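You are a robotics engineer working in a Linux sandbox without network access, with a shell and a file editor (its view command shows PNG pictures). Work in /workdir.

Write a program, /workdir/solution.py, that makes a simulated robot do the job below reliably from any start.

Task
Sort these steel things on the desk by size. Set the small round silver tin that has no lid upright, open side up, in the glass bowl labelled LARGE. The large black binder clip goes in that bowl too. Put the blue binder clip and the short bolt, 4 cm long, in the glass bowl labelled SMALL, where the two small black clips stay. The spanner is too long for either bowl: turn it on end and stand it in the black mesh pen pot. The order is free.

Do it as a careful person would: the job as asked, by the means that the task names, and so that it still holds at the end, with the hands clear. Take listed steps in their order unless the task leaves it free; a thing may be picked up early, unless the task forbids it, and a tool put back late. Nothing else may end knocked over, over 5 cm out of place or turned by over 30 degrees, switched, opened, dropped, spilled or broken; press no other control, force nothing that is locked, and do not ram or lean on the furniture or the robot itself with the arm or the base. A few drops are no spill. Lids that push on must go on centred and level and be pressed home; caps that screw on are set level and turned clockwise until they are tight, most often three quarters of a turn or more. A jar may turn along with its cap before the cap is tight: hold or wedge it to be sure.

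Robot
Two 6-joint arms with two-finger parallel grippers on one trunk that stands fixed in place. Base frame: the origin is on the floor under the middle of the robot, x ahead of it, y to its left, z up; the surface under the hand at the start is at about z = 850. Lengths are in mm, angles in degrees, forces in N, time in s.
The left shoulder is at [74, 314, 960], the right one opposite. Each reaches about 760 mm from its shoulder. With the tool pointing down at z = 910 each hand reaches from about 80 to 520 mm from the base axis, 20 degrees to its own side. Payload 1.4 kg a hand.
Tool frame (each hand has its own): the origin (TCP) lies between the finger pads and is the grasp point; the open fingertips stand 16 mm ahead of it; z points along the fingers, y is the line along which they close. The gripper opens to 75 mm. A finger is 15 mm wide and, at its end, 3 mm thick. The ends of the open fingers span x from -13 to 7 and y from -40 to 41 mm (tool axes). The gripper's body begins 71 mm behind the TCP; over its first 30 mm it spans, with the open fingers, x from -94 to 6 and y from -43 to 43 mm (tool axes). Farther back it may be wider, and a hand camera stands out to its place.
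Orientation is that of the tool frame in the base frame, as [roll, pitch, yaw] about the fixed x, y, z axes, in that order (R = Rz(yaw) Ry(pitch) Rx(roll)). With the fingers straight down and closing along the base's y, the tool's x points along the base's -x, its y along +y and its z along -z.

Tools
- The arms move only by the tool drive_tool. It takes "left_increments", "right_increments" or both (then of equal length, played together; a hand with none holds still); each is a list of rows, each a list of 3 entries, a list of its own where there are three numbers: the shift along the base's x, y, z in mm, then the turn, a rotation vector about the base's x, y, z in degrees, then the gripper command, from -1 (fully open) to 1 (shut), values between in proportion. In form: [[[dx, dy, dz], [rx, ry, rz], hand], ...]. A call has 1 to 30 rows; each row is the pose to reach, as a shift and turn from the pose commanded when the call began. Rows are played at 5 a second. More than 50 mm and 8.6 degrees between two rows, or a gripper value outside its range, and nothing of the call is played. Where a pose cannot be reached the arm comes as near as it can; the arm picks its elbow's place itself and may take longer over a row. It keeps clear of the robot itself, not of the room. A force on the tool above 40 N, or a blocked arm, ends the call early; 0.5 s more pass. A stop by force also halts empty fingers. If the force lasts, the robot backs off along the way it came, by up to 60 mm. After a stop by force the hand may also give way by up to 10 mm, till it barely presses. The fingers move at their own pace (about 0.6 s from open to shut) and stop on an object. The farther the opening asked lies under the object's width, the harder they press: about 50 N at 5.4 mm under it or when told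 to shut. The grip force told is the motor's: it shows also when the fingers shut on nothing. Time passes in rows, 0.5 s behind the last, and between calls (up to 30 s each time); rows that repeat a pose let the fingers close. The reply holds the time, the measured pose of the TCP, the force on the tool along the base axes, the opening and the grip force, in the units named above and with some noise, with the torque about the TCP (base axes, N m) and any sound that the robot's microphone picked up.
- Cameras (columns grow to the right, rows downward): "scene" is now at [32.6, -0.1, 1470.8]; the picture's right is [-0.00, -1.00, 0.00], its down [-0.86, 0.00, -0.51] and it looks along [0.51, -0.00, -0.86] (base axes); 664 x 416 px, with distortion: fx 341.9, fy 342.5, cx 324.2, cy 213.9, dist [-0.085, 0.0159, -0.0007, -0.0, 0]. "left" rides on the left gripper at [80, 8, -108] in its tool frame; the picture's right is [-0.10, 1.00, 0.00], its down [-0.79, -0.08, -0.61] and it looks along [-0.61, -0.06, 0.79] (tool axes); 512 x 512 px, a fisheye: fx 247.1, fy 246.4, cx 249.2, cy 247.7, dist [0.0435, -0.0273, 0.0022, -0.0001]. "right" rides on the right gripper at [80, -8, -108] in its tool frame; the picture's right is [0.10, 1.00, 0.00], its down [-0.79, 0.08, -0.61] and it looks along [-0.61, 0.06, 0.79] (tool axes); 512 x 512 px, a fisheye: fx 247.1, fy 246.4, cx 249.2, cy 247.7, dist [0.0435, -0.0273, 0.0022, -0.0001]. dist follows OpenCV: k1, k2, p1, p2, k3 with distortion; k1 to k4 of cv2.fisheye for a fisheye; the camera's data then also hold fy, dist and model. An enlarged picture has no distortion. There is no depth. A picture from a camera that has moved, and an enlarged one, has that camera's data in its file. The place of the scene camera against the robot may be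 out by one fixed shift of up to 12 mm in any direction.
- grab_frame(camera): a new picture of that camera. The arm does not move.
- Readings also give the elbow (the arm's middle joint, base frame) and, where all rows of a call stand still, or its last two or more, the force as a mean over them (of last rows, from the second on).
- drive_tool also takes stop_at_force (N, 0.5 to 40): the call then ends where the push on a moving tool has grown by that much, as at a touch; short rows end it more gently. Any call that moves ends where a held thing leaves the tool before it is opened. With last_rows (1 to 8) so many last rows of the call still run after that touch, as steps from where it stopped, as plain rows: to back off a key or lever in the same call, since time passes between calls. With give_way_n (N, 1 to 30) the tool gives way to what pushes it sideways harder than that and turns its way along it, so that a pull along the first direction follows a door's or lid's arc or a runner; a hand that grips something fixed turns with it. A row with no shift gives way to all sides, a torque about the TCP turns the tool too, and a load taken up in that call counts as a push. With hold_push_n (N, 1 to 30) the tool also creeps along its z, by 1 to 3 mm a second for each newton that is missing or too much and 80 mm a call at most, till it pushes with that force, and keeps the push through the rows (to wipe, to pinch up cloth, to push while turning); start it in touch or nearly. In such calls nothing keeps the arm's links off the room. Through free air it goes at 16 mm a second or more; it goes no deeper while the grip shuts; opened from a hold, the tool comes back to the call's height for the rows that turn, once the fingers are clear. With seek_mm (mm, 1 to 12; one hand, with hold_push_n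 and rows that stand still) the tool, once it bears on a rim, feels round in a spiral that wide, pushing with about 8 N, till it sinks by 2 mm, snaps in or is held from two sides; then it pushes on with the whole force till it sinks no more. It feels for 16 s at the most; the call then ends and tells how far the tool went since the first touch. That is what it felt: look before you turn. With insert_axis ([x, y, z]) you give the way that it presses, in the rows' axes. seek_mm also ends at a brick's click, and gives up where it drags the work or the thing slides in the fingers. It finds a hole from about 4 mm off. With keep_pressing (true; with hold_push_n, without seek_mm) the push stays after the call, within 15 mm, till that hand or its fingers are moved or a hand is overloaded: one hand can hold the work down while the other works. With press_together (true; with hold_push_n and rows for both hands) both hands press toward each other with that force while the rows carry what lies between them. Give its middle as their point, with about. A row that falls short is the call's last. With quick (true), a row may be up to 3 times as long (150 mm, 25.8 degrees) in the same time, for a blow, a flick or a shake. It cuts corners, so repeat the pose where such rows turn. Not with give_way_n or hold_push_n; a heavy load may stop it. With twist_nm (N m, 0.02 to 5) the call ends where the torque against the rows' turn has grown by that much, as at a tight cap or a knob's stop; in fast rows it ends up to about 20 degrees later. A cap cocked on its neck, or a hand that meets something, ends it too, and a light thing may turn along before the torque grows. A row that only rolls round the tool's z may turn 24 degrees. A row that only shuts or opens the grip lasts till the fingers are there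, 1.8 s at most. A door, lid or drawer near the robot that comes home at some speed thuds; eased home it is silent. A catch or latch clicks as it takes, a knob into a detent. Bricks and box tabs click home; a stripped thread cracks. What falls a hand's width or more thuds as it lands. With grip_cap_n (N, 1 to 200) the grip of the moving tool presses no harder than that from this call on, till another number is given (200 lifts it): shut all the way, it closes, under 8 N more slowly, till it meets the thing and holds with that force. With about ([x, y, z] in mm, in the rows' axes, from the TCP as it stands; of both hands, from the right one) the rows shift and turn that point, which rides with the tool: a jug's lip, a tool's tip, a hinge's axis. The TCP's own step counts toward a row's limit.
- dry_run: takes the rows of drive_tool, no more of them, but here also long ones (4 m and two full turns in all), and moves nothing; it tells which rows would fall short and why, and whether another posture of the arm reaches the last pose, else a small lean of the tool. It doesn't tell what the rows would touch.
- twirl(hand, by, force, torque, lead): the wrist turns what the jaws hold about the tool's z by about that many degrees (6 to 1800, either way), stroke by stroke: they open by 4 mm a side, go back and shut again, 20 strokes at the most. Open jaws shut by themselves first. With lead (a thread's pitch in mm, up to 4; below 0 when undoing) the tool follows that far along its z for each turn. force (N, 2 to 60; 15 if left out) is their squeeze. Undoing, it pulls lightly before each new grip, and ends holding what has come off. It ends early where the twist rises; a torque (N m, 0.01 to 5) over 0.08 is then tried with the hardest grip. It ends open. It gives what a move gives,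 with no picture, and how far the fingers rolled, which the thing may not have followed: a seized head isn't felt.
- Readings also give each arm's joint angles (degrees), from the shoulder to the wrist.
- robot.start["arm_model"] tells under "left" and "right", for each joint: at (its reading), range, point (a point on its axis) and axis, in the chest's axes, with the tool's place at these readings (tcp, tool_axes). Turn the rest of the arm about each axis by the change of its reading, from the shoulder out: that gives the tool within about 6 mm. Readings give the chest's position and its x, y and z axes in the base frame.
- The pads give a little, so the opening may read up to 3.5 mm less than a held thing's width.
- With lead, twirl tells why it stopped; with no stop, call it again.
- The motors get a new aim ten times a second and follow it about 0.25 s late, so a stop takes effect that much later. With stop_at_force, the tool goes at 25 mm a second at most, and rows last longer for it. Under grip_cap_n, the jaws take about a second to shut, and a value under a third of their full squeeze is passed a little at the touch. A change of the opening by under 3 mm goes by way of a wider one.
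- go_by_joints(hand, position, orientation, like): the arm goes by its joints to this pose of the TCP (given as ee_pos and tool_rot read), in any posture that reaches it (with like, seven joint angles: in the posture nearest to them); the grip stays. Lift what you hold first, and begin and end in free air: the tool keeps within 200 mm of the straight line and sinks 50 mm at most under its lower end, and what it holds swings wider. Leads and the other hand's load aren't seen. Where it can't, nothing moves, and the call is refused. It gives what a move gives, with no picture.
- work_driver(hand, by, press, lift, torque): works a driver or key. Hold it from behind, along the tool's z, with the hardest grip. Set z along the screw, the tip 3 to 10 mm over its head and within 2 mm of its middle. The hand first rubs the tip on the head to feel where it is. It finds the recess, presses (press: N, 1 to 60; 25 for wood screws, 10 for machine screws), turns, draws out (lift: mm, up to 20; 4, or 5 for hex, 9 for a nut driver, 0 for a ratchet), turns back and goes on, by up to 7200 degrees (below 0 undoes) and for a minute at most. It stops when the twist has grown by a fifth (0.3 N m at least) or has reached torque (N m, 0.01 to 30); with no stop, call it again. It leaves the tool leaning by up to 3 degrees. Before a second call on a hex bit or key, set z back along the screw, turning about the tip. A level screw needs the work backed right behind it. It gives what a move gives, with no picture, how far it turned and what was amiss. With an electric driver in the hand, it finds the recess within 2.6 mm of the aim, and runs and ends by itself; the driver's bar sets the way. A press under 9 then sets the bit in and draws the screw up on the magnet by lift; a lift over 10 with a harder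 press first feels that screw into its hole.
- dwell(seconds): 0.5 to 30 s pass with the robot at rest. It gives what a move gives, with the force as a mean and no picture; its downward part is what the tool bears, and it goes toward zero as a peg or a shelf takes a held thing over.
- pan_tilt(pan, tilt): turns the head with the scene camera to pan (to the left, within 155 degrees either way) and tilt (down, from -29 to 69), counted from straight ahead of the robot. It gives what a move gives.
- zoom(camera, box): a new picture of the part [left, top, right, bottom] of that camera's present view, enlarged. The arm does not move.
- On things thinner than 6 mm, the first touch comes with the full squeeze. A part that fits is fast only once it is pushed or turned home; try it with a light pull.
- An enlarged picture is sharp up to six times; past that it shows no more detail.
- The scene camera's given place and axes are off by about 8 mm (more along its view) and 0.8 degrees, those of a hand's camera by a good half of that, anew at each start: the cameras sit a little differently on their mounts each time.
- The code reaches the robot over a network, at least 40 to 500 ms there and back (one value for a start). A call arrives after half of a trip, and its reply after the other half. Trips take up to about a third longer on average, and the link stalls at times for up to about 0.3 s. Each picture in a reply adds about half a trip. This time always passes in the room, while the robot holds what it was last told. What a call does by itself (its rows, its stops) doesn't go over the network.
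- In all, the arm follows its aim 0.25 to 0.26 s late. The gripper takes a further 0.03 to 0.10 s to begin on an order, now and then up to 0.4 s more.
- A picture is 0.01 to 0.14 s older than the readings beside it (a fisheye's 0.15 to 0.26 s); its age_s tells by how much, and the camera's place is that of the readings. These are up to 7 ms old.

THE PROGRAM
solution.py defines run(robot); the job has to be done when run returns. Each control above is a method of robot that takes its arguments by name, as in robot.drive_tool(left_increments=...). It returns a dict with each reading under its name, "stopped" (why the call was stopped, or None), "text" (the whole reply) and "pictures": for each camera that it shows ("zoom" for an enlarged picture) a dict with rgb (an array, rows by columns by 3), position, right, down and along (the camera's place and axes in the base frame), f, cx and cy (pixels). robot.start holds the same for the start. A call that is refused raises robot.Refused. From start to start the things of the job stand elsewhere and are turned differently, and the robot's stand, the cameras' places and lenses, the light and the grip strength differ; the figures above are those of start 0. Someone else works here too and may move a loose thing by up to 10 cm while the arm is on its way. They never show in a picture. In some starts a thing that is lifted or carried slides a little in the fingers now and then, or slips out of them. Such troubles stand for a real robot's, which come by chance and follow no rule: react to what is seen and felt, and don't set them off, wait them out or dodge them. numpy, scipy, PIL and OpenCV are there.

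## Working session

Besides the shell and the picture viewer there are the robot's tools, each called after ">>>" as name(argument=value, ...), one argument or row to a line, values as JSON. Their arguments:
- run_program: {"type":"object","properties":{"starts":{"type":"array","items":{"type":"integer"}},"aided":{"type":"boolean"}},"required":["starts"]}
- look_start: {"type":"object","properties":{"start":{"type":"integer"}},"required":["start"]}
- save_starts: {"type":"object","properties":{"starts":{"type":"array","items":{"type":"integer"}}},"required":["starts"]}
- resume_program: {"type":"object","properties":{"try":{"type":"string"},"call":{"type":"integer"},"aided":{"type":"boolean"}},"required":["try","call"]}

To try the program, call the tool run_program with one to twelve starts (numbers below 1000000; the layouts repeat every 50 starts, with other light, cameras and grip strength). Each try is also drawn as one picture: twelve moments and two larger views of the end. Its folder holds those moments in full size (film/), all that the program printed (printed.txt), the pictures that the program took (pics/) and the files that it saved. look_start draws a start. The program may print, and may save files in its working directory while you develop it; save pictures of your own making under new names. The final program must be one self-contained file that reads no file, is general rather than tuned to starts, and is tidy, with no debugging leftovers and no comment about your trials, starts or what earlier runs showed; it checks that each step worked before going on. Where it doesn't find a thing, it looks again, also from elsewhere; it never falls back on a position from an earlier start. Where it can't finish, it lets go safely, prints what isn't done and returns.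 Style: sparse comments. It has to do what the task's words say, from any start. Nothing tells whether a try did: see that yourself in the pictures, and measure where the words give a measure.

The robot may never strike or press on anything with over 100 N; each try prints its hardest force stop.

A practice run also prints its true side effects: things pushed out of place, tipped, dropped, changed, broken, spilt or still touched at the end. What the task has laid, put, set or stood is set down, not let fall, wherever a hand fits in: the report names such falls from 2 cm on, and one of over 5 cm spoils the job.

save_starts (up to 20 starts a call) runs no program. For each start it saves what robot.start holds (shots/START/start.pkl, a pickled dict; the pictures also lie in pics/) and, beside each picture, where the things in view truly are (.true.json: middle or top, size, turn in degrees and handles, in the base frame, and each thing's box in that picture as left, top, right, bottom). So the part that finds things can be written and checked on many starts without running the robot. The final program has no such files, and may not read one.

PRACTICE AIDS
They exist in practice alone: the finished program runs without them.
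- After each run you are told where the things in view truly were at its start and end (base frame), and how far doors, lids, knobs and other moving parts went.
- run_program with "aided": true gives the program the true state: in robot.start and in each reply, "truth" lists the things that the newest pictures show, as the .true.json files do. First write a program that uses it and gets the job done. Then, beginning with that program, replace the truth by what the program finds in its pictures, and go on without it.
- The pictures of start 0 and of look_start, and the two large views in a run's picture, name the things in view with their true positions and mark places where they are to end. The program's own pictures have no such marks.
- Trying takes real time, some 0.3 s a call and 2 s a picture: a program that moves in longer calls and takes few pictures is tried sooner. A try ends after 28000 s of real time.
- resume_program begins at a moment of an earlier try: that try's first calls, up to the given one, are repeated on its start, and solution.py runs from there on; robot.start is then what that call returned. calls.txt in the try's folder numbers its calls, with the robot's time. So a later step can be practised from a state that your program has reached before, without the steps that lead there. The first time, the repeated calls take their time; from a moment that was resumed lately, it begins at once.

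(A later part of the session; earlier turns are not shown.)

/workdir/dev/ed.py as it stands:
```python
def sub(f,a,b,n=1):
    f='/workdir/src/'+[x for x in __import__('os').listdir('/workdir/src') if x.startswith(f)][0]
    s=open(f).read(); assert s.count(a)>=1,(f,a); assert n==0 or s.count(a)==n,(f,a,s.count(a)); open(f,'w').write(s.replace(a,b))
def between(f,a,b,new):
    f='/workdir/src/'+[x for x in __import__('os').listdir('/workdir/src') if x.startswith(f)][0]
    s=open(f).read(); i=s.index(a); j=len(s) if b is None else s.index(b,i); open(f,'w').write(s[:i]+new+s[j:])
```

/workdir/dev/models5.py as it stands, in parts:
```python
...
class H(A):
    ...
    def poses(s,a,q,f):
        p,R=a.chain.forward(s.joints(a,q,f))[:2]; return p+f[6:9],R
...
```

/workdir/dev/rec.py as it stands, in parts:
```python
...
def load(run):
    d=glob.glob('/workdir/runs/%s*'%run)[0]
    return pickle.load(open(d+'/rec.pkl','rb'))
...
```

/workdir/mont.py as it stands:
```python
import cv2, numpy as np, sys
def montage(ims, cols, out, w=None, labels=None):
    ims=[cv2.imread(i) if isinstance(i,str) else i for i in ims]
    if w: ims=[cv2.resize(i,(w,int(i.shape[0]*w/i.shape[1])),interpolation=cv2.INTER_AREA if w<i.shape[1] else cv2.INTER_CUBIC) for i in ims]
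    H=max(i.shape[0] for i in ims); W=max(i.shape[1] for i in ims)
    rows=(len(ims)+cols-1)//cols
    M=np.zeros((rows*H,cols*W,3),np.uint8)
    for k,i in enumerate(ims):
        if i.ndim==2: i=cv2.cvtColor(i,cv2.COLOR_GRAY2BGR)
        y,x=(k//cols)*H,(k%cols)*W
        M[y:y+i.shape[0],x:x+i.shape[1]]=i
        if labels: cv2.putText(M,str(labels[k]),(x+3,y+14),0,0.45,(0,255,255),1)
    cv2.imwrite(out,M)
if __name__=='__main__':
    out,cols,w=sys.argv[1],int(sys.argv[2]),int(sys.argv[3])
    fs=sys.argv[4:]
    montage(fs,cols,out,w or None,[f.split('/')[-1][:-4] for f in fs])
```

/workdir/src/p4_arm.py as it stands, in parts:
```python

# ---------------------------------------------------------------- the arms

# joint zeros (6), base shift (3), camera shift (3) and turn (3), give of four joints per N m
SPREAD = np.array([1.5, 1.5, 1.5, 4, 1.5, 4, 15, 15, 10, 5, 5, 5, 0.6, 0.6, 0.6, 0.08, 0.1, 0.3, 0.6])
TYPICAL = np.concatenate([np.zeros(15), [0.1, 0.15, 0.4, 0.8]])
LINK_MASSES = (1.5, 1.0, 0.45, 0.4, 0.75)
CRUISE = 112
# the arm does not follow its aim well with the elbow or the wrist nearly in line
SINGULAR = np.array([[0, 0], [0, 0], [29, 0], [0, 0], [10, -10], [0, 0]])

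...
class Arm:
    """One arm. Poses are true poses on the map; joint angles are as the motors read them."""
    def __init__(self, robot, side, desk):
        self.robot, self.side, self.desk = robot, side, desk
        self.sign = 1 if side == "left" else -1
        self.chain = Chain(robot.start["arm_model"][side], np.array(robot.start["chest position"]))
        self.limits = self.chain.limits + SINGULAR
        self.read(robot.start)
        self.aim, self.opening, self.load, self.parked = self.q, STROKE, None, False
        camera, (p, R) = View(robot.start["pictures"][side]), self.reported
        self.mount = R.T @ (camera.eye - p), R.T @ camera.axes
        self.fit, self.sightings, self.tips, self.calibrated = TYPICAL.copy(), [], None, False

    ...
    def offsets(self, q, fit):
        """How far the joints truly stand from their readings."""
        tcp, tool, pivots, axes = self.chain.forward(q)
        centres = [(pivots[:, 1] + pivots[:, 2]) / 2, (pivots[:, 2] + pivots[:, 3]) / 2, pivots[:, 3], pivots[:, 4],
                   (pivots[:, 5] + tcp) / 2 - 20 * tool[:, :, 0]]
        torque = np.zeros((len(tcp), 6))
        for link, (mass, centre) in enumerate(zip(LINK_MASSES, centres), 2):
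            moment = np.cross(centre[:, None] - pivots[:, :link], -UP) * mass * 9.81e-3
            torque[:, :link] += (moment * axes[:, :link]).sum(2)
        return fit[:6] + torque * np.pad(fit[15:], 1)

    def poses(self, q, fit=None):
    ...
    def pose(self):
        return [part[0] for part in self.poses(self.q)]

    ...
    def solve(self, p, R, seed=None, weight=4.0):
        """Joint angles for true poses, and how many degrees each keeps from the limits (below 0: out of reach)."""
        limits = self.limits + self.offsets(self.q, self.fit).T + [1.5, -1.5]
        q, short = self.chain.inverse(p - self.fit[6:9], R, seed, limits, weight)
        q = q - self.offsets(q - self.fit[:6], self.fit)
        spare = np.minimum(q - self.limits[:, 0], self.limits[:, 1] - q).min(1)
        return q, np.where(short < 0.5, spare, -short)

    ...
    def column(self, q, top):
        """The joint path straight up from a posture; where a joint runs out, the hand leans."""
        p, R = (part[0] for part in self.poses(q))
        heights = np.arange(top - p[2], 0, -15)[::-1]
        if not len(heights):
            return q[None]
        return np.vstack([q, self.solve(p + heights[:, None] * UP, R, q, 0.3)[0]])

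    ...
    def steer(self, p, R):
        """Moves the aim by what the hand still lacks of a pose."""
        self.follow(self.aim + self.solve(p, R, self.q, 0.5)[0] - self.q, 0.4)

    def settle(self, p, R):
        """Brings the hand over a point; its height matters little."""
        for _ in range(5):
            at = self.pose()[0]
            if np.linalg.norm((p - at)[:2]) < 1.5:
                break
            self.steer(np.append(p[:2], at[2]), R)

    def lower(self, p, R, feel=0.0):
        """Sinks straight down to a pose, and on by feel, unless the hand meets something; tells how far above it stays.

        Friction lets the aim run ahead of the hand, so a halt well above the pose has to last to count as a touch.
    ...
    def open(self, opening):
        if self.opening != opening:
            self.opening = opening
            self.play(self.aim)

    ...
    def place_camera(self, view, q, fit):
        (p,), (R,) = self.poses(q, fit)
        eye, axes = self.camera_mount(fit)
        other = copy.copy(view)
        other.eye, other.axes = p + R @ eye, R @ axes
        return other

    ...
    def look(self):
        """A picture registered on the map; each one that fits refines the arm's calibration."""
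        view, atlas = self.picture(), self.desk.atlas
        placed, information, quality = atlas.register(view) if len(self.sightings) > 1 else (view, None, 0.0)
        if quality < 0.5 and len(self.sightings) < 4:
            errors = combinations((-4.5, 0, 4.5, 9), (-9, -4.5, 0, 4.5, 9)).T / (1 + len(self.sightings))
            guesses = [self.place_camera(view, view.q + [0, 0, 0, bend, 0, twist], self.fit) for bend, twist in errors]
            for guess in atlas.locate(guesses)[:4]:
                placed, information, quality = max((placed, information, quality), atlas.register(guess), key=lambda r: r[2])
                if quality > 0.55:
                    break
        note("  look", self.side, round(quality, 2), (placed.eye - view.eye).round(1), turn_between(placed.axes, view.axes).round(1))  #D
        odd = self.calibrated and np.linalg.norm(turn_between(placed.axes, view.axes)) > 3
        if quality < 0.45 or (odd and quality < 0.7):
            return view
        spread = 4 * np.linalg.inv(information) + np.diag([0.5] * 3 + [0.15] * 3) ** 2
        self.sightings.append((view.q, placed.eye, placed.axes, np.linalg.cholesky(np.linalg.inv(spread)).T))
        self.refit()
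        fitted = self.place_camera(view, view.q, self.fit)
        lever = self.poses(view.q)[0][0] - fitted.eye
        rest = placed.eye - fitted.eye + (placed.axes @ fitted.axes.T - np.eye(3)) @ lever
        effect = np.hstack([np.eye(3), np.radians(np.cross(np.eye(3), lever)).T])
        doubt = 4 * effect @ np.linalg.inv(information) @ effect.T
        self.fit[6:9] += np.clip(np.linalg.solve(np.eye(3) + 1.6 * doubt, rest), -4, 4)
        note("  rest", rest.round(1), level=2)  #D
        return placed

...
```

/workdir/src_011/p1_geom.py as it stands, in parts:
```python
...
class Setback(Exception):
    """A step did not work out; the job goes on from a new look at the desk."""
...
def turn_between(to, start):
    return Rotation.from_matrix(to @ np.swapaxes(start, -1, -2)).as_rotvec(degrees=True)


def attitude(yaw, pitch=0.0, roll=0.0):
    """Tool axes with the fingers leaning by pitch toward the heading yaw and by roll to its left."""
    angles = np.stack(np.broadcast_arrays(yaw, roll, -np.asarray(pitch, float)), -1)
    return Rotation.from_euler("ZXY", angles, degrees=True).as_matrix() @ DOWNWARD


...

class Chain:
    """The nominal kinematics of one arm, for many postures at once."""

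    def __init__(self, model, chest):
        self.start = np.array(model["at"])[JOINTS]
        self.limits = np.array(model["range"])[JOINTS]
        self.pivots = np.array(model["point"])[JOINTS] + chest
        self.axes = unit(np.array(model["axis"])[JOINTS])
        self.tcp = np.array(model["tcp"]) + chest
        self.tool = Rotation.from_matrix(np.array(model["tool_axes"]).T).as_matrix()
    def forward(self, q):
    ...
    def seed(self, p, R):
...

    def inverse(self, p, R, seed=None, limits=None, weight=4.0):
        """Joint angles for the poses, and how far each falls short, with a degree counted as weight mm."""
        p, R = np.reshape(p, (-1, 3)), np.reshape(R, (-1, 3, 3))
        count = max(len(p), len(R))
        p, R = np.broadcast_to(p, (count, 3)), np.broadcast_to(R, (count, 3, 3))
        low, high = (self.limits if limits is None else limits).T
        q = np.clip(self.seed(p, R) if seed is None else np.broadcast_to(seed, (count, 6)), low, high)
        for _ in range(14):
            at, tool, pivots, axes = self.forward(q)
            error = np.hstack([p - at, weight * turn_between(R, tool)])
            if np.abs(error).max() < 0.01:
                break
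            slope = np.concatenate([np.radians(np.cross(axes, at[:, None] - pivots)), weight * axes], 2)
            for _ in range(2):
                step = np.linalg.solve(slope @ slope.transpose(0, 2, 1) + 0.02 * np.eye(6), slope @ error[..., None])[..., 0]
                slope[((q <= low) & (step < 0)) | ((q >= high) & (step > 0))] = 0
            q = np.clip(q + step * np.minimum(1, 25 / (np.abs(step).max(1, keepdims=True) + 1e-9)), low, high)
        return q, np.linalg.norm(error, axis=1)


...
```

```bash
cd /workdir; cp -r src src_018; cat > /tmp/e.py <<'E'
import sys; sys.path.insert(0,'dev')
from ed import *
sub('p1','''class Chain:
    """The nominal''','''def jacobian(tcp, pivots, axes, weight=4.0):
    """How the hand shifts and turns for a degree of each joint, with a degree of turn counted as weight mm."""
    return np.concatenate([np.radians(np.cross(axes, tcp[:, None] - pivots)), weight * axes], 2)


def joint_step(slope, error):
    return np.linalg.solve(slope @ slope.transpose(0, 2, 1) + 0.02 * np.eye(6), slope @ error[..., None])[..., 0]


class Chain:
    """The nominal''')
between('p1','    def inverse(self','\n\n# ------','''    def inverse(self, p, R, seed=None, bounds=None, weight=4.0):
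        """Joint readings for the poses, and how far each falls short.

        For given readings, bounds tells the true joint angles and the least and greatest readings that may be used.
        """
        p, R = np.reshape(p, (-1, 3)), np.reshape(R, (-1, 3, 3))
        count = max(len(p), len(R))
        p, R = np.broadcast_to(p, (count, 3)), np.broadcast_to(R, (count, 3, 3))
        low, high = self.limits.T
        q = np.clip(self.seed(p, R) if seed is None else np.broadcast_to(seed, (count, 6)), low, high)
        for _ in range(14):
            at, tool, pivots, axes = self.forward(q)
            slope = jacobian(at, pivots, axes, weight)
            if bounds is not None:
                angles, low, high = bounds(q)
                at, tool = self.forward(angles)[:2]
            error = np.hstack([p - at, weight * turn_between(R, tool)])
            if np.abs(error).max() < 0.02 and (np.abs(q - np.clip(q, low, high)) < 0.1).all():
                break
            for _ in range(2):
                step = joint_step(slope, error)
                slope[((q <= low + 0.1) & (step < 0)) | ((q >= high - 0.1) & (step > 0))] = 0
            q = np.clip(q + step * np.minimum(1, 25 / (np.abs(step).max(1, keepdims=True) + 1e-9)), low, high)
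        return q, np.linalg.norm(error, axis=1)
''')
sub('p4','SPREAD = np.array([1.5, 1.5, 1.5, 4, 1.5, 4, 15, 15, 10,','SPREAD = np.array([1.2, 1, 1, 4, 2, 4, 15, 12, 8,')
sub('p4','''CRUISE = 112
''','''HOME = np.array([0.0, 27.0, 93.0, 60.0, 90.0, 0.0])
CRUISE = 112
''')
sub('p4','''        self.limits = self.chain.limits + SINGULAR
''','''        tcp, _, pivots, axes = self.chain.forward(HOME)
        self.levers = jacobian(tcp, pivots, axes, 0.0)[0]
''')
sub('p4','''        """How far the joints truly stand from their readings."""''','''        """How far the joints truly stand from their readings.

        Their zeros are off, which turns the hand; the shift that this would give at home is taken out of the readings.
        """''')
sub('p4','''        return fit[:6] + torque * np.pad(fit[15:], 1)
''','''        return fit[:6] - joint_step(jacobian(tcp, pivots, axes), fit[:6] @ self.levers) + torque * np.pad(fit[15:], 1)

    def bounds(self, q):
        """The true joint angles, and the readings between which both they and the readings keep off their limits."""
        offsets, (low, high) = self.offsets(q, self.fit), self.chain.limits.T
        return (q + offsets, low + np.maximum(SINGULAR[:, 0], -offsets) + MARGIN,
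                high + np.minimum(SINGULAR[:, 1], -offsets) - MARGIN)
''')
sub('p4','''CRUISE = 112
''','''CRUISE = 112
MARGIN = 1.5
''')
between('p4','        limits = self.limits + self.offsets','        return q, np.where(short','''        q, short = self.chain.inverse(p - self.fit[6:9], R, seed, self.bounds, weight)
        _, low, high = self.bounds(q)
        spare = np.minimum(q - low, high - q).min(1) + MARGIN
''')
sub('p4','''guesses = [self.place_camera(view, view.q + [0, 0, 0, bend, 0, twist], self.fit) for bend, twist in errors]''','''guesses = [self.place_camera(view, view.q, self.fit + np.pad([bend, 0, twist], (3, 13))) for bend, twist in errors]''')
sub('p4','''            self.steer(np.append(p[:2], at[2]), R)

''','''            self.steer(np.append(p[:2], at[2]), R)
        if np.linalg.norm((p - self.pose()[0])[:2]) > 6:
            raise Setback(f"the {self.side} hand could not be brought over its aim")

''')
E
python3 /tmp/e.py; python3 build.py; grep -n "self.limits" src/p4_arm.py src/p5_plan.py src/p6_job.py; cat dev/s1.py; ls dev/states | wc -l; cat dev/stress.py | head -50
```

```text
1879 lines
from lib import *
job,thing=state(sys.argv[1]); d=job.desk
print({k:v.at.round().tolist() for k,v in d.vessels.items()},thing.kind,thing.at.round(),round(thing.yaw))
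place=job.places[GOALS[thing.kind]]; obs=d.obstacles(); others=[o for o in obs if o is not thing]
for side,arm in job.arms.items():
    print(side,arm.fit.round(1)); print(arm.limits.T)
    gs=plan_grasps(arm,thing,obs)
    for g in gs[:12]:
        heap=[] if place=='pot' else job.contents[place].placed(d.vessels[place].at)
        r=plan_release(arm,g.load,d.vessels[place],heap,others)
        print('  ',describe(g),'->',r and describe(r))
19
"""stress LAYOUTS...: shifts one thing as the mover might and plans the transfers that it bears on"""
from t3 import *
N=int(sys.argv[1]); GAP=float(sys.argv[2])
JOB=(('tin','left'),('large clip','left'),('blue clip','right'),('bolt','right'),('spanner','pot'))
def outline(t):
    return circle(t.at,t.reach,36) if t.kind in ('bowl','pot','tin') else t.placed(SHAPES[t.kind].points)*[1,1,0]+DESK*UP
def apart(a,b): return np.linalg.norm(outline(a)[:,None]-outline(b)[None],axis=2).min() if np.linalg.norm(a.at-b.at)>max(a.reach*(a.kind in PROFILES),b.reach*(b.kind in PROFILES)) else -1
def case(s,n):
    L=layout(s)
    if L is None: return None
    d,arms=L; rng=np.random.default_rng([s,n,int(GAP)]); al={**d.vessels,**d.things}
    back=max(v.at[0] for v in d.vessels.values())+45; front=min(t.at[0] for t in al.values())-15
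    for _ in range(200):
        k=rng.choice(list(al)); t=al[k]; old=t.at.copy(); a=rng.uniform(0,6.283); t.at=old+rng.uniform(40,100)*np.array([np.cos(a),np.sin(a),0])
        if front<t.at[0]<back and all(apart(t,o)>GAP for o in al.values() if o is not t): break
        t.at=old
    for arm in arms: arm.fit=TYPICAL+rng.normal(size=19)*SPREAD*0.5*(np.arange(19)<6)
    return d,arms,k,t,rng
if __name__=='__main__':
  for s in map(int,sys.argv[3:]):
    for n in range(N):
        c=case(s,n)
        if c is None: continue
        d,arms,k,t,rng=c; inside={'left':[],'right':[],'pot':[]}
        b=d.vessels['right']; g=Grid.around(b.at,60,.5)
        inside['right'].append(Heap(g,g.cover([Thing('tin',b.at,rng.uniform(0,360)).placed(block((6,28),(-17,17),[0]))]),17))
        out=[]; need={kk for kk,v in JOB if kk in d.things and (kk==k or v==k or np.linalg.norm(d.things[kk].at-t.at)<120+t.reach*.6 or np.linalg.norm(d.vessels[v].at-t.at)<150 and k=='pot')}
        if 'large clip' in need: need.add('tin')
        for kk,v in JOB:
            if kk not in d.things: continue
            th=d.things[kk]
            if kk in need:
                t0=time.time(); plan=None
                for A in ([arms if v=='pot' else [arms[v=='right']]]+[arms]):
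                    plan=plan or plan_transfer(A,th,d.vessels[v],inside[v],d.obstacles(),[])
                if plan is None:
                    out.append('%s FAIL(%s)'%(kk,'release' if any(plan_grasps(a,th,d.obstacles()) for a in arms) else 'grasp')); continue
                arm,g_,r=plan; out.append('%s %d+%d'%(kk[:5],g_.cost,r.cost)+('(f%d)'%r.info[0] if hasattr(r,'info') and r.info[0]>19 else '')+(' t%d'%(time.time()-t0) if time.time()-t0>12 else ''))
                c=r.p+r.R@g_.load.centre; ax=r.R@g_.load.axes[:,0]
                inside[v].append(Thing(kk,[c[0],c[1],856],np.degrees(np.arctan2(ax[1],ax[0]))))
            del d.things[kk]
        print(s,n,k,t.at[:2].astype(int),'|',' | '.join(out),flush=True)
```

```bash
cd /workdir; cat > dev/t20.py <<'E'
from lib import *
st=pickle.load(open('/workdir/runs/018_start22/rec.pkl','rb'))[0]
a=Arm(None,'right',None) if 0 else None
class R: start=st
a=Arm(R,'right',None); rng=np.random.default_rng(0)
for z in ([0,0,0,0,0,0],[0.3,-0.5,0,5.7,1.5,-2],[-.4,1,-.5,-5,-.6,4.8],[0,0,0,8,3,-7]):
    a.fit=TYPICAL.copy(); a.fit[:6]=z
    q=rng.uniform([-20,10,32.6,25,60,-100],[50,60,100,86,120,100],(3000,6)); t,lo,hi=a.bounds(q); ok=((q>lo+1)&(q<hi-1)).all(1); q=q[ok]
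    p,Rm=a.poses(q); ok=(Rm[:,2,2]<-0.3)&(p[:,2]>850); q,p,Rm=q[ok],p[ok],Rm[ok]
    t0=time.time(); s,spare=a.solve(p,Rm); dt=time.time()-t0
    pp,RR=a.poses(s); e=np.linalg.norm(pp-p,axis=1)
    print(z,len(q),'t %.2f'%dt,'unreached',(spare<0).sum(),'err',np.percentile(e,(50,99,100)).round(2).tolist(),'dq',np.percentile(np.abs(s-q).max(1),(50,90,99,100)),'elbow of unreached',np.percentile(q[spare<0,2],(0,50,100)) if (spare<0).any() else '')
    # columns near extension
    q0=a.solve(np.array([578,-198,885.]),attitude(80,32,0))[0][0]; c=a.column(q0,1010); print(np.hstack([c,a.bounds(c)[0][:,2:4],a.poses(c)[0]]))
E
OMP_NUM_THREADS=1 python3 dev/t20.py
```

```text
[0, 0, 0, 0, 0, 0] 2127 t 0.10 unreached 0 err [0.0, 0.0, 0.0] dq [0. 0. 0. 0.] elbow of unreached 
[[   5.8   58.9   35.6   73.5   59.1  -71.5   36.4   73.7  578.  -198.   885. ]
 [   5.8   59.1   34.2   74.6   59.1  -71.5   35.    74.8  578.  -198.   890. ]
 [   5.8   58.2   32.5   76.2   59.1  -71.1   33.3   76.4  578.  -198.   905. ]
 [   5.8   56.5   32.5   76.4   59.1  -70.6   33.3   76.6  578.  -198.   920. ]
 [   5.8   54.8   32.5   76.6   59.   -70.    33.3   76.8  577.9 -198.   935. ]
 [   5.8   53.1   32.5   76.6   59.   -69.4   33.3   76.8  577.9 -198.   950. ]
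 [   5.7   51.5   32.5   76.5   58.9  -68.8   33.3   76.7  577.9 -198.   964.9]
 [   5.7   49.8   32.5   76.3   58.8  -68.1   33.3   76.5  577.9 -198.   979.9]
 [   5.6   48.2   32.5   75.9   58.7  -67.4   33.3   76.2  577.8 -198.   994.9]
 [   5.6   46.6   32.5   75.5   58.6  -66.6   33.3   75.8  577.8 -198.  1009.9]]
[0.3, -0.5, 0, 5.7, 1.5, -2] 1840 t 0.17 unreached 0 err [0.0, 0.01, 0.05] dq [0.  0.  0.  0.9] elbow of unreached 
[[   5.3   51.1   49.    62.9   57.5  -69.8   36.4   73.7  578.  -198.   885. ]
 [   5.3   51.2   47.7   64.1   57.5  -69.8   34.7   75.1  578.  -198.   890. ]
 [   5.3   51.8   43.1   67.9   57.5  -69.7   28.6   79.6  578.  -198.   905. ]
 [   5.3   52.9   37.5   71.9   57.5  -69.5   20.4   84.9  577.8 -198.   919.9]
 [   5.3   52.2   35.4   72.9   57.5  -68.8   17.4   86.3  579.3 -197.9  935.5]
 [   5.2   51.2   33.8   73.4   57.4  -68.3   15.2   87.   581.5 -197.7  950.8]
 [   5.    50.2   32.6   72.8   57.8  -57.5   13.6   86.5  579.2 -197.7  965.1]
 [   5.    48.6   32.5   73.    57.5  -58.6   14.1   86.4  578.9 -197.7  980.1]
 [   5.    46.8   32.5   73.5   57.2  -61.7   14.8   86.5  578.4 -197.9  995. ]
 [   5.    45.1   32.5   73.9   56.9  -64.9   15.5   86.5  577.9 -198.  1009.9]]
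[-0.4, 1, -0.5, -5, -0.6, 4.8] 2112 t 0.19 unreached 0 err [0.0, 0.0, 0.02] dq [0.  0.  0.  0.1] elbow of unreached 
[[   6.4   61.1   32.5   75.2   59.8  -74.8   55.4   60.9  567.9 -198.3  881.4]
 [   6.4   60.1   32.5   75.6   59.8  -74.6   55.1   61.4  567.9 -198.3  890. ]
 [   6.4   58.4   32.5   76.1   59.8  -74.2   54.5   62.3  567.9 -198.3  905. ]
 [   6.4   56.7   32.5   76.5   59.8  -73.8   53.9   63.   567.9 -198.3  920. ]
 [   6.4   55.1   32.5   76.8   59.8  -73.3   53.4   63.7  567.8 -198.3  935. ]
 [   6.3   53.4   32.5   77.    59.8  -72.8   52.8   64.2  567.8 -198.3  950. ]
 [   6.3   51.8   32.5   77.1   59.8  -72.2   52.2   64.7  567.8 -198.3  964.9]
 [   6.3   50.2   32.5   77.    59.7  -71.6   51.6   65.   567.8 -198.3  979.9]
 [   6.3   48.6   32.5   76.9   59.7  -71.    50.9   65.2  567.7 -198.3  994.9]
 [   6.2   47.    32.5   76.6   59.6  -70.3   50.3   65.3  567.7 -198.3 1009.9]]
[0, 0, 0, 8, 3, -7] 1692 t 0.15 unreached 0 err [0.0, 0.06, 0.09] dq [0.  0.  6.4 9.3] elbow of unreached 
[[   4.5   48.    53.6   59.4   55.6  -66.1   36.4   73.7  578.  -198.   885. ]
 [   4.5   48.1   52.2   60.6   55.6  -66.1   34.6   75.1  578.  -198.   890. ]
 [   4.5   48.7   47.7   64.5   55.6  -66.    28.2   79.8  577.9 -198.   905. ]
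 [   4.5   49.9   41.8   68.7   55.6  -65.8   19.2   85.6  577.7 -198.   919.9]
 [   4.5   48.7   40.6   69.6   55.5  -65.1   17.6   86.5  578.  -198.   935. ]
 [   4.4   47.9   38.5   69.7   55.4  -64.5   14.6   87.1  582.2 -197.7  951.1]
 [   4.3   46.7   37.4   69.9   55.2  -63.8   13.1   87.3  583.7 -197.5  966.7]
 [   4.2   45.5   36.1   70.1   55.   -63.    11.4   87.6  585.1 -197.4  982.5]
 [   4.1   42.9   37.7   68.8   54.9  -61.4   15.3   85.1  585.3 -197.4  999. ]
 [   4.    41.7   36.6   68.5   54.6  -60.4   14.1   84.8  586.7 -197.4 1015.1]]
```

```bash
cd /workdir; wc src/*.py; cat src/p1_geom.py
```

```text
  354  1961 15751 src/p1_geom.py
  375  2699 20855 src/p2_vision.py
  168  1099  9812 src/p3_desk.py
  369  2302 19177 src/p4_arm.py
  228  1794 12762 src/p5_plan.py
  344  1634 15380 src/p6_job.py
 1838 11489 93737 total
"""Sorts the steel things on the desk into the two glass bowls and the pen pot.

The scene camera maps the desk. Each arm is calibrated against that map with its hand camera,
grasps and set-downs are planned over a height map, and every step is checked by sight or touch.
Lengths are in mm and angles in degrees.
"""
import copy
import functools
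import itertools

import cv2
import numpy as np
from scipy.ndimage import distance_transform_edt, gaussian_filter1d, map_coordinates
from scipy.optimize import least_squares
from scipy.spatial.transform import Rotation

DESK = 850.0
UP = np.array([0.0, 0.0, 1.0])
DOWNWARD = np.diag([-1.0, 1.0, -1.0])
JOINTS = [0, 1, 3, 4, 5, 6]
STROKE = 75.0
FAR = 25.0


class Setback(Exception):
    """A step did not work out; the job goes on from a new look at the desk."""


# ---------------------------------------------------------------- geometry

def unit(v):
    v = np.asarray(v, float)
    return v / (np.linalg.norm(v, axis=-1, keepdims=True) + 1e-12)


def turn(vector):
    return Rotation.from_rotvec(np.asarray(vector, float), degrees=True).as_matrix()


def turn_between(to, start):
    return Rotation.from_matrix(to @ np.swapaxes(start, -1, -2)).as_rotvec(degrees=True)


def attitude(yaw, pitch=0.0, roll=0.0):
    """Tool axes with the fingers leaning by pitch toward the heading yaw and by roll to its left."""
    angles = np.stack(np.broadcast_arrays(yaw, roll, -np.asarray(pitch, float)), -1)
    return Rotation.from_euler("ZXY", angles, degrees=True).as_matrix() @ DOWNWARD


def carried(points, p, R):
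    """Points of the tool frame in the base frame, for one pose or many."""
    return np.float32(points) @ np.float32(np.swapaxes(R, -1, -2)) + np.float32(p)[..., None, :]


def combinations(*values):
    return np.array(list(itertools.product(*values)), float).T


def circle(centre, radius, count=24):
    angle = np.arange(count) * 2 * np.pi / count
    return np.asarray(centre, float) + radius * np.stack([np.cos(angle), np.sin(angle), 0 * angle], 1)


def drum(x, y, radius, bottom, top):
    return np.vstack([circle([x, y, bottom], radius), circle([x, y, top], radius)])


def block(xs, ys, zs):
    return combinations(xs, ys, zs).T


def along(start, end, spacing):
    count = int(np.linalg.norm(np.subtract(end, start)) / spacing) + 2
    return np.linspace(start, end, count)


def blur(image, sigma):
    return cv2.GaussianBlur(image, (0, 0), sigma)


def grow(mask, radius):
    size = 2 * int(round(radius)) + 1
    return cv2.dilate(mask.astype(np.uint8), cv2.getStructuringElement(cv2.MORPH_ELLIPSE, (size, size))) > 0


def opened(mask, size):
    return cv2.morphologyEx(mask.astype(np.uint8), cv2.MORPH_OPEN, np.ones((size, size))) > 0


def fill_hull(image, pixels, value):
    hull = cv2.convexHull(np.round(np.clip(pixels, -3000, 5000) * 16).astype(np.int32))
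    cv2.fillConvexPoly(image, hull, value, shift=4)


def cast(points, eye, height=DESK):
    """Where the rays from eye through the points meet a level plane."""
    drop = np.maximum(eye[2] - points[..., 2:], 0.08 * (eye[2] - height))
    return eye + (points - eye) * (eye[2] - height) / drop


class Grid:
    """A level raster whose columns run along x and rows along y."""

    def __init__(self, low, high, step):
        self.low, self.step = np.array(low[:2], float), step
        self.shape = tuple(np.round((np.array(high[:2]) - self.low)[::-1] / step).astype(int) + 1)

    @classmethod
    def around(cls, centre, reach, step):
        reach = np.ceil(reach / step) * step
        return cls(np.subtract(centre[:2], reach), np.add(centre[:2], reach), step)

    def points(self, height=DESK):
        rows, columns = np.indices(self.shape, np.float32)
        return np.dstack([self.low[0] + columns * self.step, self.low[1] + rows * self.step, 0 * rows + height])

    def cells(self, points):
        return (points[..., :2] - self.low) / self.step

    def place(self, cell):
        return np.append(self.low + np.asarray(cell) * self.step, DESK)

    def cover(self, hulls):
        mask = np.zeros(self.shape, np.uint8)
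        for points in hulls:
            fill_hull(mask, self.cells(points), 1)
        return mask > 0

    def read(self, image, points):
        cells = np.rint(self.cells(points)).astype(np.int32)
        return image[np.clip(cells[..., 1], 0, self.shape[0] - 1), np.clip(cells[..., 0], 0, self.shape[1] - 1)]


def jacobian(tcp, pivots, axes, weight=4.0):
    """How the hand shifts and turns for a degree of each joint, with a degree of turn counted as weight mm."""
    return np.concatenate([np.radians(np.cross(axes, tcp[:, None] - pivots)), weight * axes], 2)


def joint_step(slope, error):
    return np.linalg.solve(slope @ slope.transpose(0, 2, 1) + 0.02 * np.eye(6), slope @ error[..., None])[..., 0]


class Chain:
    """The nominal kinematics of one arm, for many postures at once."""

    def __init__(self, model, chest):
        self.start = np.array(model["at"])[JOINTS]
        self.limits = np.array(model["range"])[JOINTS]
        self.pivots = np.array(model["point"])[JOINTS] + chest
        self.axes = unit(np.array(model["axis"])[JOINTS])
        self.tcp = np.array(model["tcp"]) + chest
        self.tool = Rotation.from_matrix(np.array(model["tool_axes"]).T).as_matrix()

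    def forward(self, q):
        q = np.atleast_2d(q)
        rotation, shift = np.tile(np.eye(3), (len(q), 1, 1)), np.zeros((len(q), 3))
        pivots, axes = [], []
        for joint in range(6):
            pivots.append(rotation @ self.pivots[joint] + shift)
            axes.append(rotation @ self.axes[joint])
            rotation = rotation @ turn((q[:, joint] - self.start[joint])[:, None] * self.axes[joint])
            shift = pivots[-1] - rotation @ self.pivots[joint]
        return rotation @ self.tcp + shift, rotation @ self.tool, np.stack(pivots, 1), np.stack(axes, 1)

    def seed(self, p, R):
        radial = unit((p + R @ WRIST - self.pivots[0]) * [1, 1, 0])
        lean = np.degrees(np.arctan2((R[:, :, 2] * radial).sum(1), -R[:, 2, 2]))
        q = np.tile([0.0, 30.0, 75.0, 75.0, 90.0, 0.0], (len(p), 1))
        q[:, 0] = np.degrees(np.arctan2(radial[:, 1], radial[:, 0])) * self.axes[0, 2]
        q[:, 3] -= lean
        for joint, axis in ((4, 2), (5, 0)):
            _, now, _, axes = self.forward(q)
            have, want = now[:, :, axis], R[:, :, axis]
            q[:, joint] += np.degrees(np.arctan2((np.cross(have, want) * axes[:, joint]).sum(1), (have * want).sum(1)))
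        return q

    def inverse(self, p, R, seed=None, bounds=None, weight=4.0):
        """Joint readings for the poses, and how far each falls short.

        For given readings, bounds tells the true joint angles and the least and greatest readings that may be used.
        """
        p, R = np.reshape(p, (-1, 3)), np.reshape(R, (-1, 3, 3))
        count = max(len(p), len(R))
        p, R = np.broadcast_to(p, (count, 3)), np.broadcast_to(R, (count, 3, 3))
        low, high = self.limits.T
        q = np.clip(self.seed(p, R) if seed is None else np.broadcast_to(seed, (count, 6)), low, high)
        for _ in range(14):
            at, tool, pivots, axes = self.forward(q)
            slope = jacobian(at, pivots, axes, weight)
            if bounds is not None:
                angles, low, high = bounds(q)
                at, tool = self.forward(angles)[:2]
            error = np.hstack([p - at, weight * turn_between(R, tool)])
            if np.abs(error).max() < 0.02 and (np.abs(q - np.clip(q, low, high)) < 0.1).all():
                break
            for _ in range(2):
                step = joint_step(slope, error)
                slope[((q <= low + 0.1) & (step < 0)) | ((q >= high - 0.1) & (step > 0))] = 0
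            q = np.clip(q + step * np.minimum(1, 25 / (np.abs(step).max(1, keepdims=True) + 1e-9)), low, high)
        return q, np.linalg.norm(error, axis=1)


# ---------------------------------------------------------------- shapes

WRIST = np.array([-44.0, 0.0, -166.5])
FINGERTIP = np.array([6.7, 0.0, 15.0])


def finger_section(depth, opening, side):
    """The corners of one finger's cross section, at a depth behind its tip."""
    back = np.interp(depth, [0, 53, 76], [-4, -58, -94])
    thick = np.interp(depth, [0, 25, 70], [3, 7, 27])
    rib = max(back, -18)
    outline = [(7, 0), (7, thick), (rib, thick if rib > back else 3 + 0.12 * depth), (back, 3 + 0.12 * depth), (back, 0)]
    return np.array([(x, side * (opening / 2 + y), 16 - depth) for x, y in outline])


def hand_hulls(opening):
    fingers = [np.vstack([finger_section(depth, opening, side) for depth in span])
               for side in (-1, 1) for span in ((0, 25), (25, 53), (53, 80))]
    return fingers + [block((-94, 7), (-opening / 2 - 28, opening / 2 + 28), (-62, -76)),
                      block((-94, 7), (-44, 44), (-66, -92)), drum(-44, 0, 30, -90, -140)]


CAMERA_HULL = block((0, 101), (-20, 20), (-97, -129))


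@functools.lru_cache(maxsize=64)
def hand_points(opening):
    """Points on the outside of the gripper, its camera and the wrist, in the tool frame."""
    points = []
    for side, depth in itertools.product((-1, 1), (0, 4, 9, 15, 21, 27, 33, 39, 45, 51, 58, 66, 76)):
        corners = finger_section(depth, opening, side)
        points += [along(a, b, 9)[:-1] for a, b in zip(corners[:-1], corners[1:])] + [corners[-1:]]
    points.append(block(np.linspace(-94, 7, 7), np.linspace(-44, 44, 6), (-66, -92)))
    points += [circle([-44, 0, z], 34, 10) for z in (-110, -135, -160, -185)]
    points.append(block(np.linspace(-5, 70, 8), (-9, 9), (-109, -121)))
    points.append(block((69, 85, 101), (-20, 0, 20), (-97, -113, -129)))
    return np.unique(np.vstack(points).round(1), axis=0).astype(np.float32)


class Shape:
    """A thing as convex parts, in a frame on the desk whose y is the line it is gripped along."""

    def __init__(self, colour, parts, width, flank, grips, wires=(), faces=(), holes=()):
        self.colour, self.parts, self.width, self.flank, self.grips = colour, parts, width, flank, grips
        self.wires, self.faces, self.holes = wires, faces, holes
        self.height = max(part[:, 2].max() for part in parts)
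        corners = [along(a, b, 5) for part in parts if len(part) == 8 for a, b in itertools.combinations(part, 2)]
        body = np.vstack(corners + parts)
        points = np.vstack([body] + [along(a, b, 4) for wire in wires for a, b in zip(wire[:-1], wire[1:])])
        kept = np.unique(np.round(points / 4), axis=0, return_index=True)[1]
        self.points, self.solid = points[kept], kept < len(body)
        self.reach = np.linalg.norm(points[:, :2], axis=1).max()


def binder_clip(colour, scale):
    body = np.vstack([block([-10.5], (-16, 16), (0, 14)), block([11.5], (-16, 16), (3.5, 9))])
    half = np.array([(11, 5.5), (28, 2.6), (38, 6.8), (43, 4.8), (45, 0)])
    loop = np.vstack([half, half[-2::-1] * [1, -1]])
    wires = [np.column_stack([loop, np.interp(loop[:, 0], (11, 45), heights)]) for heights in ((8, 7), (4, 1))]
    return Shape(colour, [body * scale], 32 * scale, 13 * scale, [-3 * scale, 3.5 * scale], [wire * scale for wire in wires])


def rod(start, end, radius, height):
    return drum(0, 0, radius, start, end)[:, [2, 0, 1]] + [0, 0, height]


SHAPES = {
    "tin": Shape("steel", [drum(0, 0, 20, 0, 19)], 40, 19, [0], faces=[circle([0, 0, 19], 19.3)]),
    "large clip": binder_clip("dark", 1.0),
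    "blue clip": binder_clip("blue", 0.6),
    "bolt": Shape("steel", [rod(-21, -15.5, 6.4, 6)] + [rod(x, x + 12, 3.6, 5) for x in (-15.5, -3.5, 8.5)], 7.2, 8, [0, 5]),
    "spanner": Shape("steel", [drum(-76.5, 0, 10.3, 0, 9), block((-68, 36), (-6.3, 6.3), (2, 6.5)),
                               np.vstack([block([36], (-6.4, 6.4), (2, 6.5)), block([61], (-8.6, 8.6), (2, 6.5))]),
                               drum(73, 0, 14.3, 1, 7)], 12.6, 7, [-48, -40, 36, 44],
                     holes=[drum(-76.5, 0, 6, 5, 9), block((67, 90), (-6, 6), (1, 7))]),
}

# rim: radius, height above the desk, and the width of the dark line it draws
RIMS = {"bowl": (51.05, 54.5, 3.0), "pot": (38.5, 94.5, 4.5)}
# radius against height of the surface that is met from above
PROFILES = {"bowl": ([0, 22, 30, 37, 43, 47, 49, 49.5, 53], [6, 6, 7.5, 12, 20, 31, 43, 56, 56]),
            "wall": ([0, 40, 43, 47, 49, 49.5, 53], [-1, -1, 20, 31, 43, 56, 56]),
            "pot": ([0, 35, 35.5, 41], [3, 3, 98, 98]),
            "tin": ([0, 20], [19, 19]),
            "filled pot": ([0, 58], [172, 172])}


def gap_table(radii, heights):
    """Signed distance to a round thing over height and radius, in steps of half a millimetre."""
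    solid = np.arange(0, 200, 0.5)[:, None] < np.interp(np.arange(0, 85, 0.5), radii, heights, right=-1)
    return np.float32(distance_transform_edt(~solid) - distance_transform_edt(solid)) / 2


GAPS = {kind: gap_table(*profile) for kind, profile in PROFILES.items()}


class Thing:
    def __init__(self, kind, at, yaw=0.0, score=0.0):
        self.kind, self.at, self.yaw, self.score, self.seen = kind, np.array(at, float), yaw, score, 0.0
        if kind in PROFILES:
            self.reach, self.height = (values[-1] for values in PROFILES[kind])
        else:
            self.reach, self.height = SHAPES[kind].reach, SHAPES[kind].height

    def placed(self, points):
        return points @ turn(self.yaw * UP).T + self.at

    def hulls(self):
        if self.kind not in SHAPES:
            return [np.vstack([circle(self.at, min(self.reach, 45)), circle(self.at + self.height * UP, self.reach)])]
        shape = SHAPES[self.kind]
        return [self.placed(part) for part in (*shape.parts, *shape.wires)]

    def gap(self, points):
        """How far the points are from the thing and from the space under it."""
        local = (points - self.at) @ turn(self.yaw * UP)
        if self.kind in GAPS:
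            table = GAPS[self.kind]
            row, column = 2 * local[:, 2] + 0.5, 2 * np.hypot(local[:, 0], local[:, 1]) + 0.5
            return table[np.clip(row, 0, len(table) - 1).astype(int), np.minimum(column, table.shape[1] - 1).astype(int)]
        shape, gap = SHAPES[self.kind], np.inf
        for part in (*shape.parts, *shape.wires):
            outside = np.maximum(part.min(0) - 50 * UP - local, local - part.max(0))
            gap = np.minimum(gap, np.linalg.norm(np.maximum(outside, 0), axis=1) + np.minimum(outside.max(1), 0))
        return gap


class Heap:
    """Things of unknown shape: the cells that they cover, and a height that they stay under."""

    def __init__(self, grid, mask, height):
        self.grid, self.height = grid, height
        self.reach = max(grid.shape) * grid.step / 2
        self.at = self.middle = grid.place(np.array(grid.shape[::-1]) / 2)
        outside, inside = (cv2.distanceTransform(np.uint8(m), cv2.DIST_L2, 5) for m in (~mask, mask))
        self.distance = (np.minimum(outside, 1e3) - inside) * grid.step

    def gap(self, points):
        beside, above = self.grid.read(self.distance, points + self.middle - self.at), points[:, 2] - DESK - self.height
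        return np.hypot(np.maximum(beside, 0), np.maximum(above, 0)) + np.minimum(np.maximum(beside, above), 0)


def clearance(points, obstacles):
    """The least gap between each set of points and the obstacles, up to FAR."""
    flat = points.reshape(-1, 3)
    gaps = np.full(len(flat), FAR, np.float32)
    for obstacle in obstacles:
        near = np.flatnonzero(flat[:, 2] < obstacle.at[2] + obstacle.height + FAR)
        for axis in (0, 1):
            near = near[np.abs(flat[near, axis] - obstacle.at[axis]) < obstacle.reach + FAR]
        gaps[near] = np.minimum(gaps[near], obstacle.gap(flat[near]))
    return gaps.reshape(points.shape[:-1]).min(-1)
```

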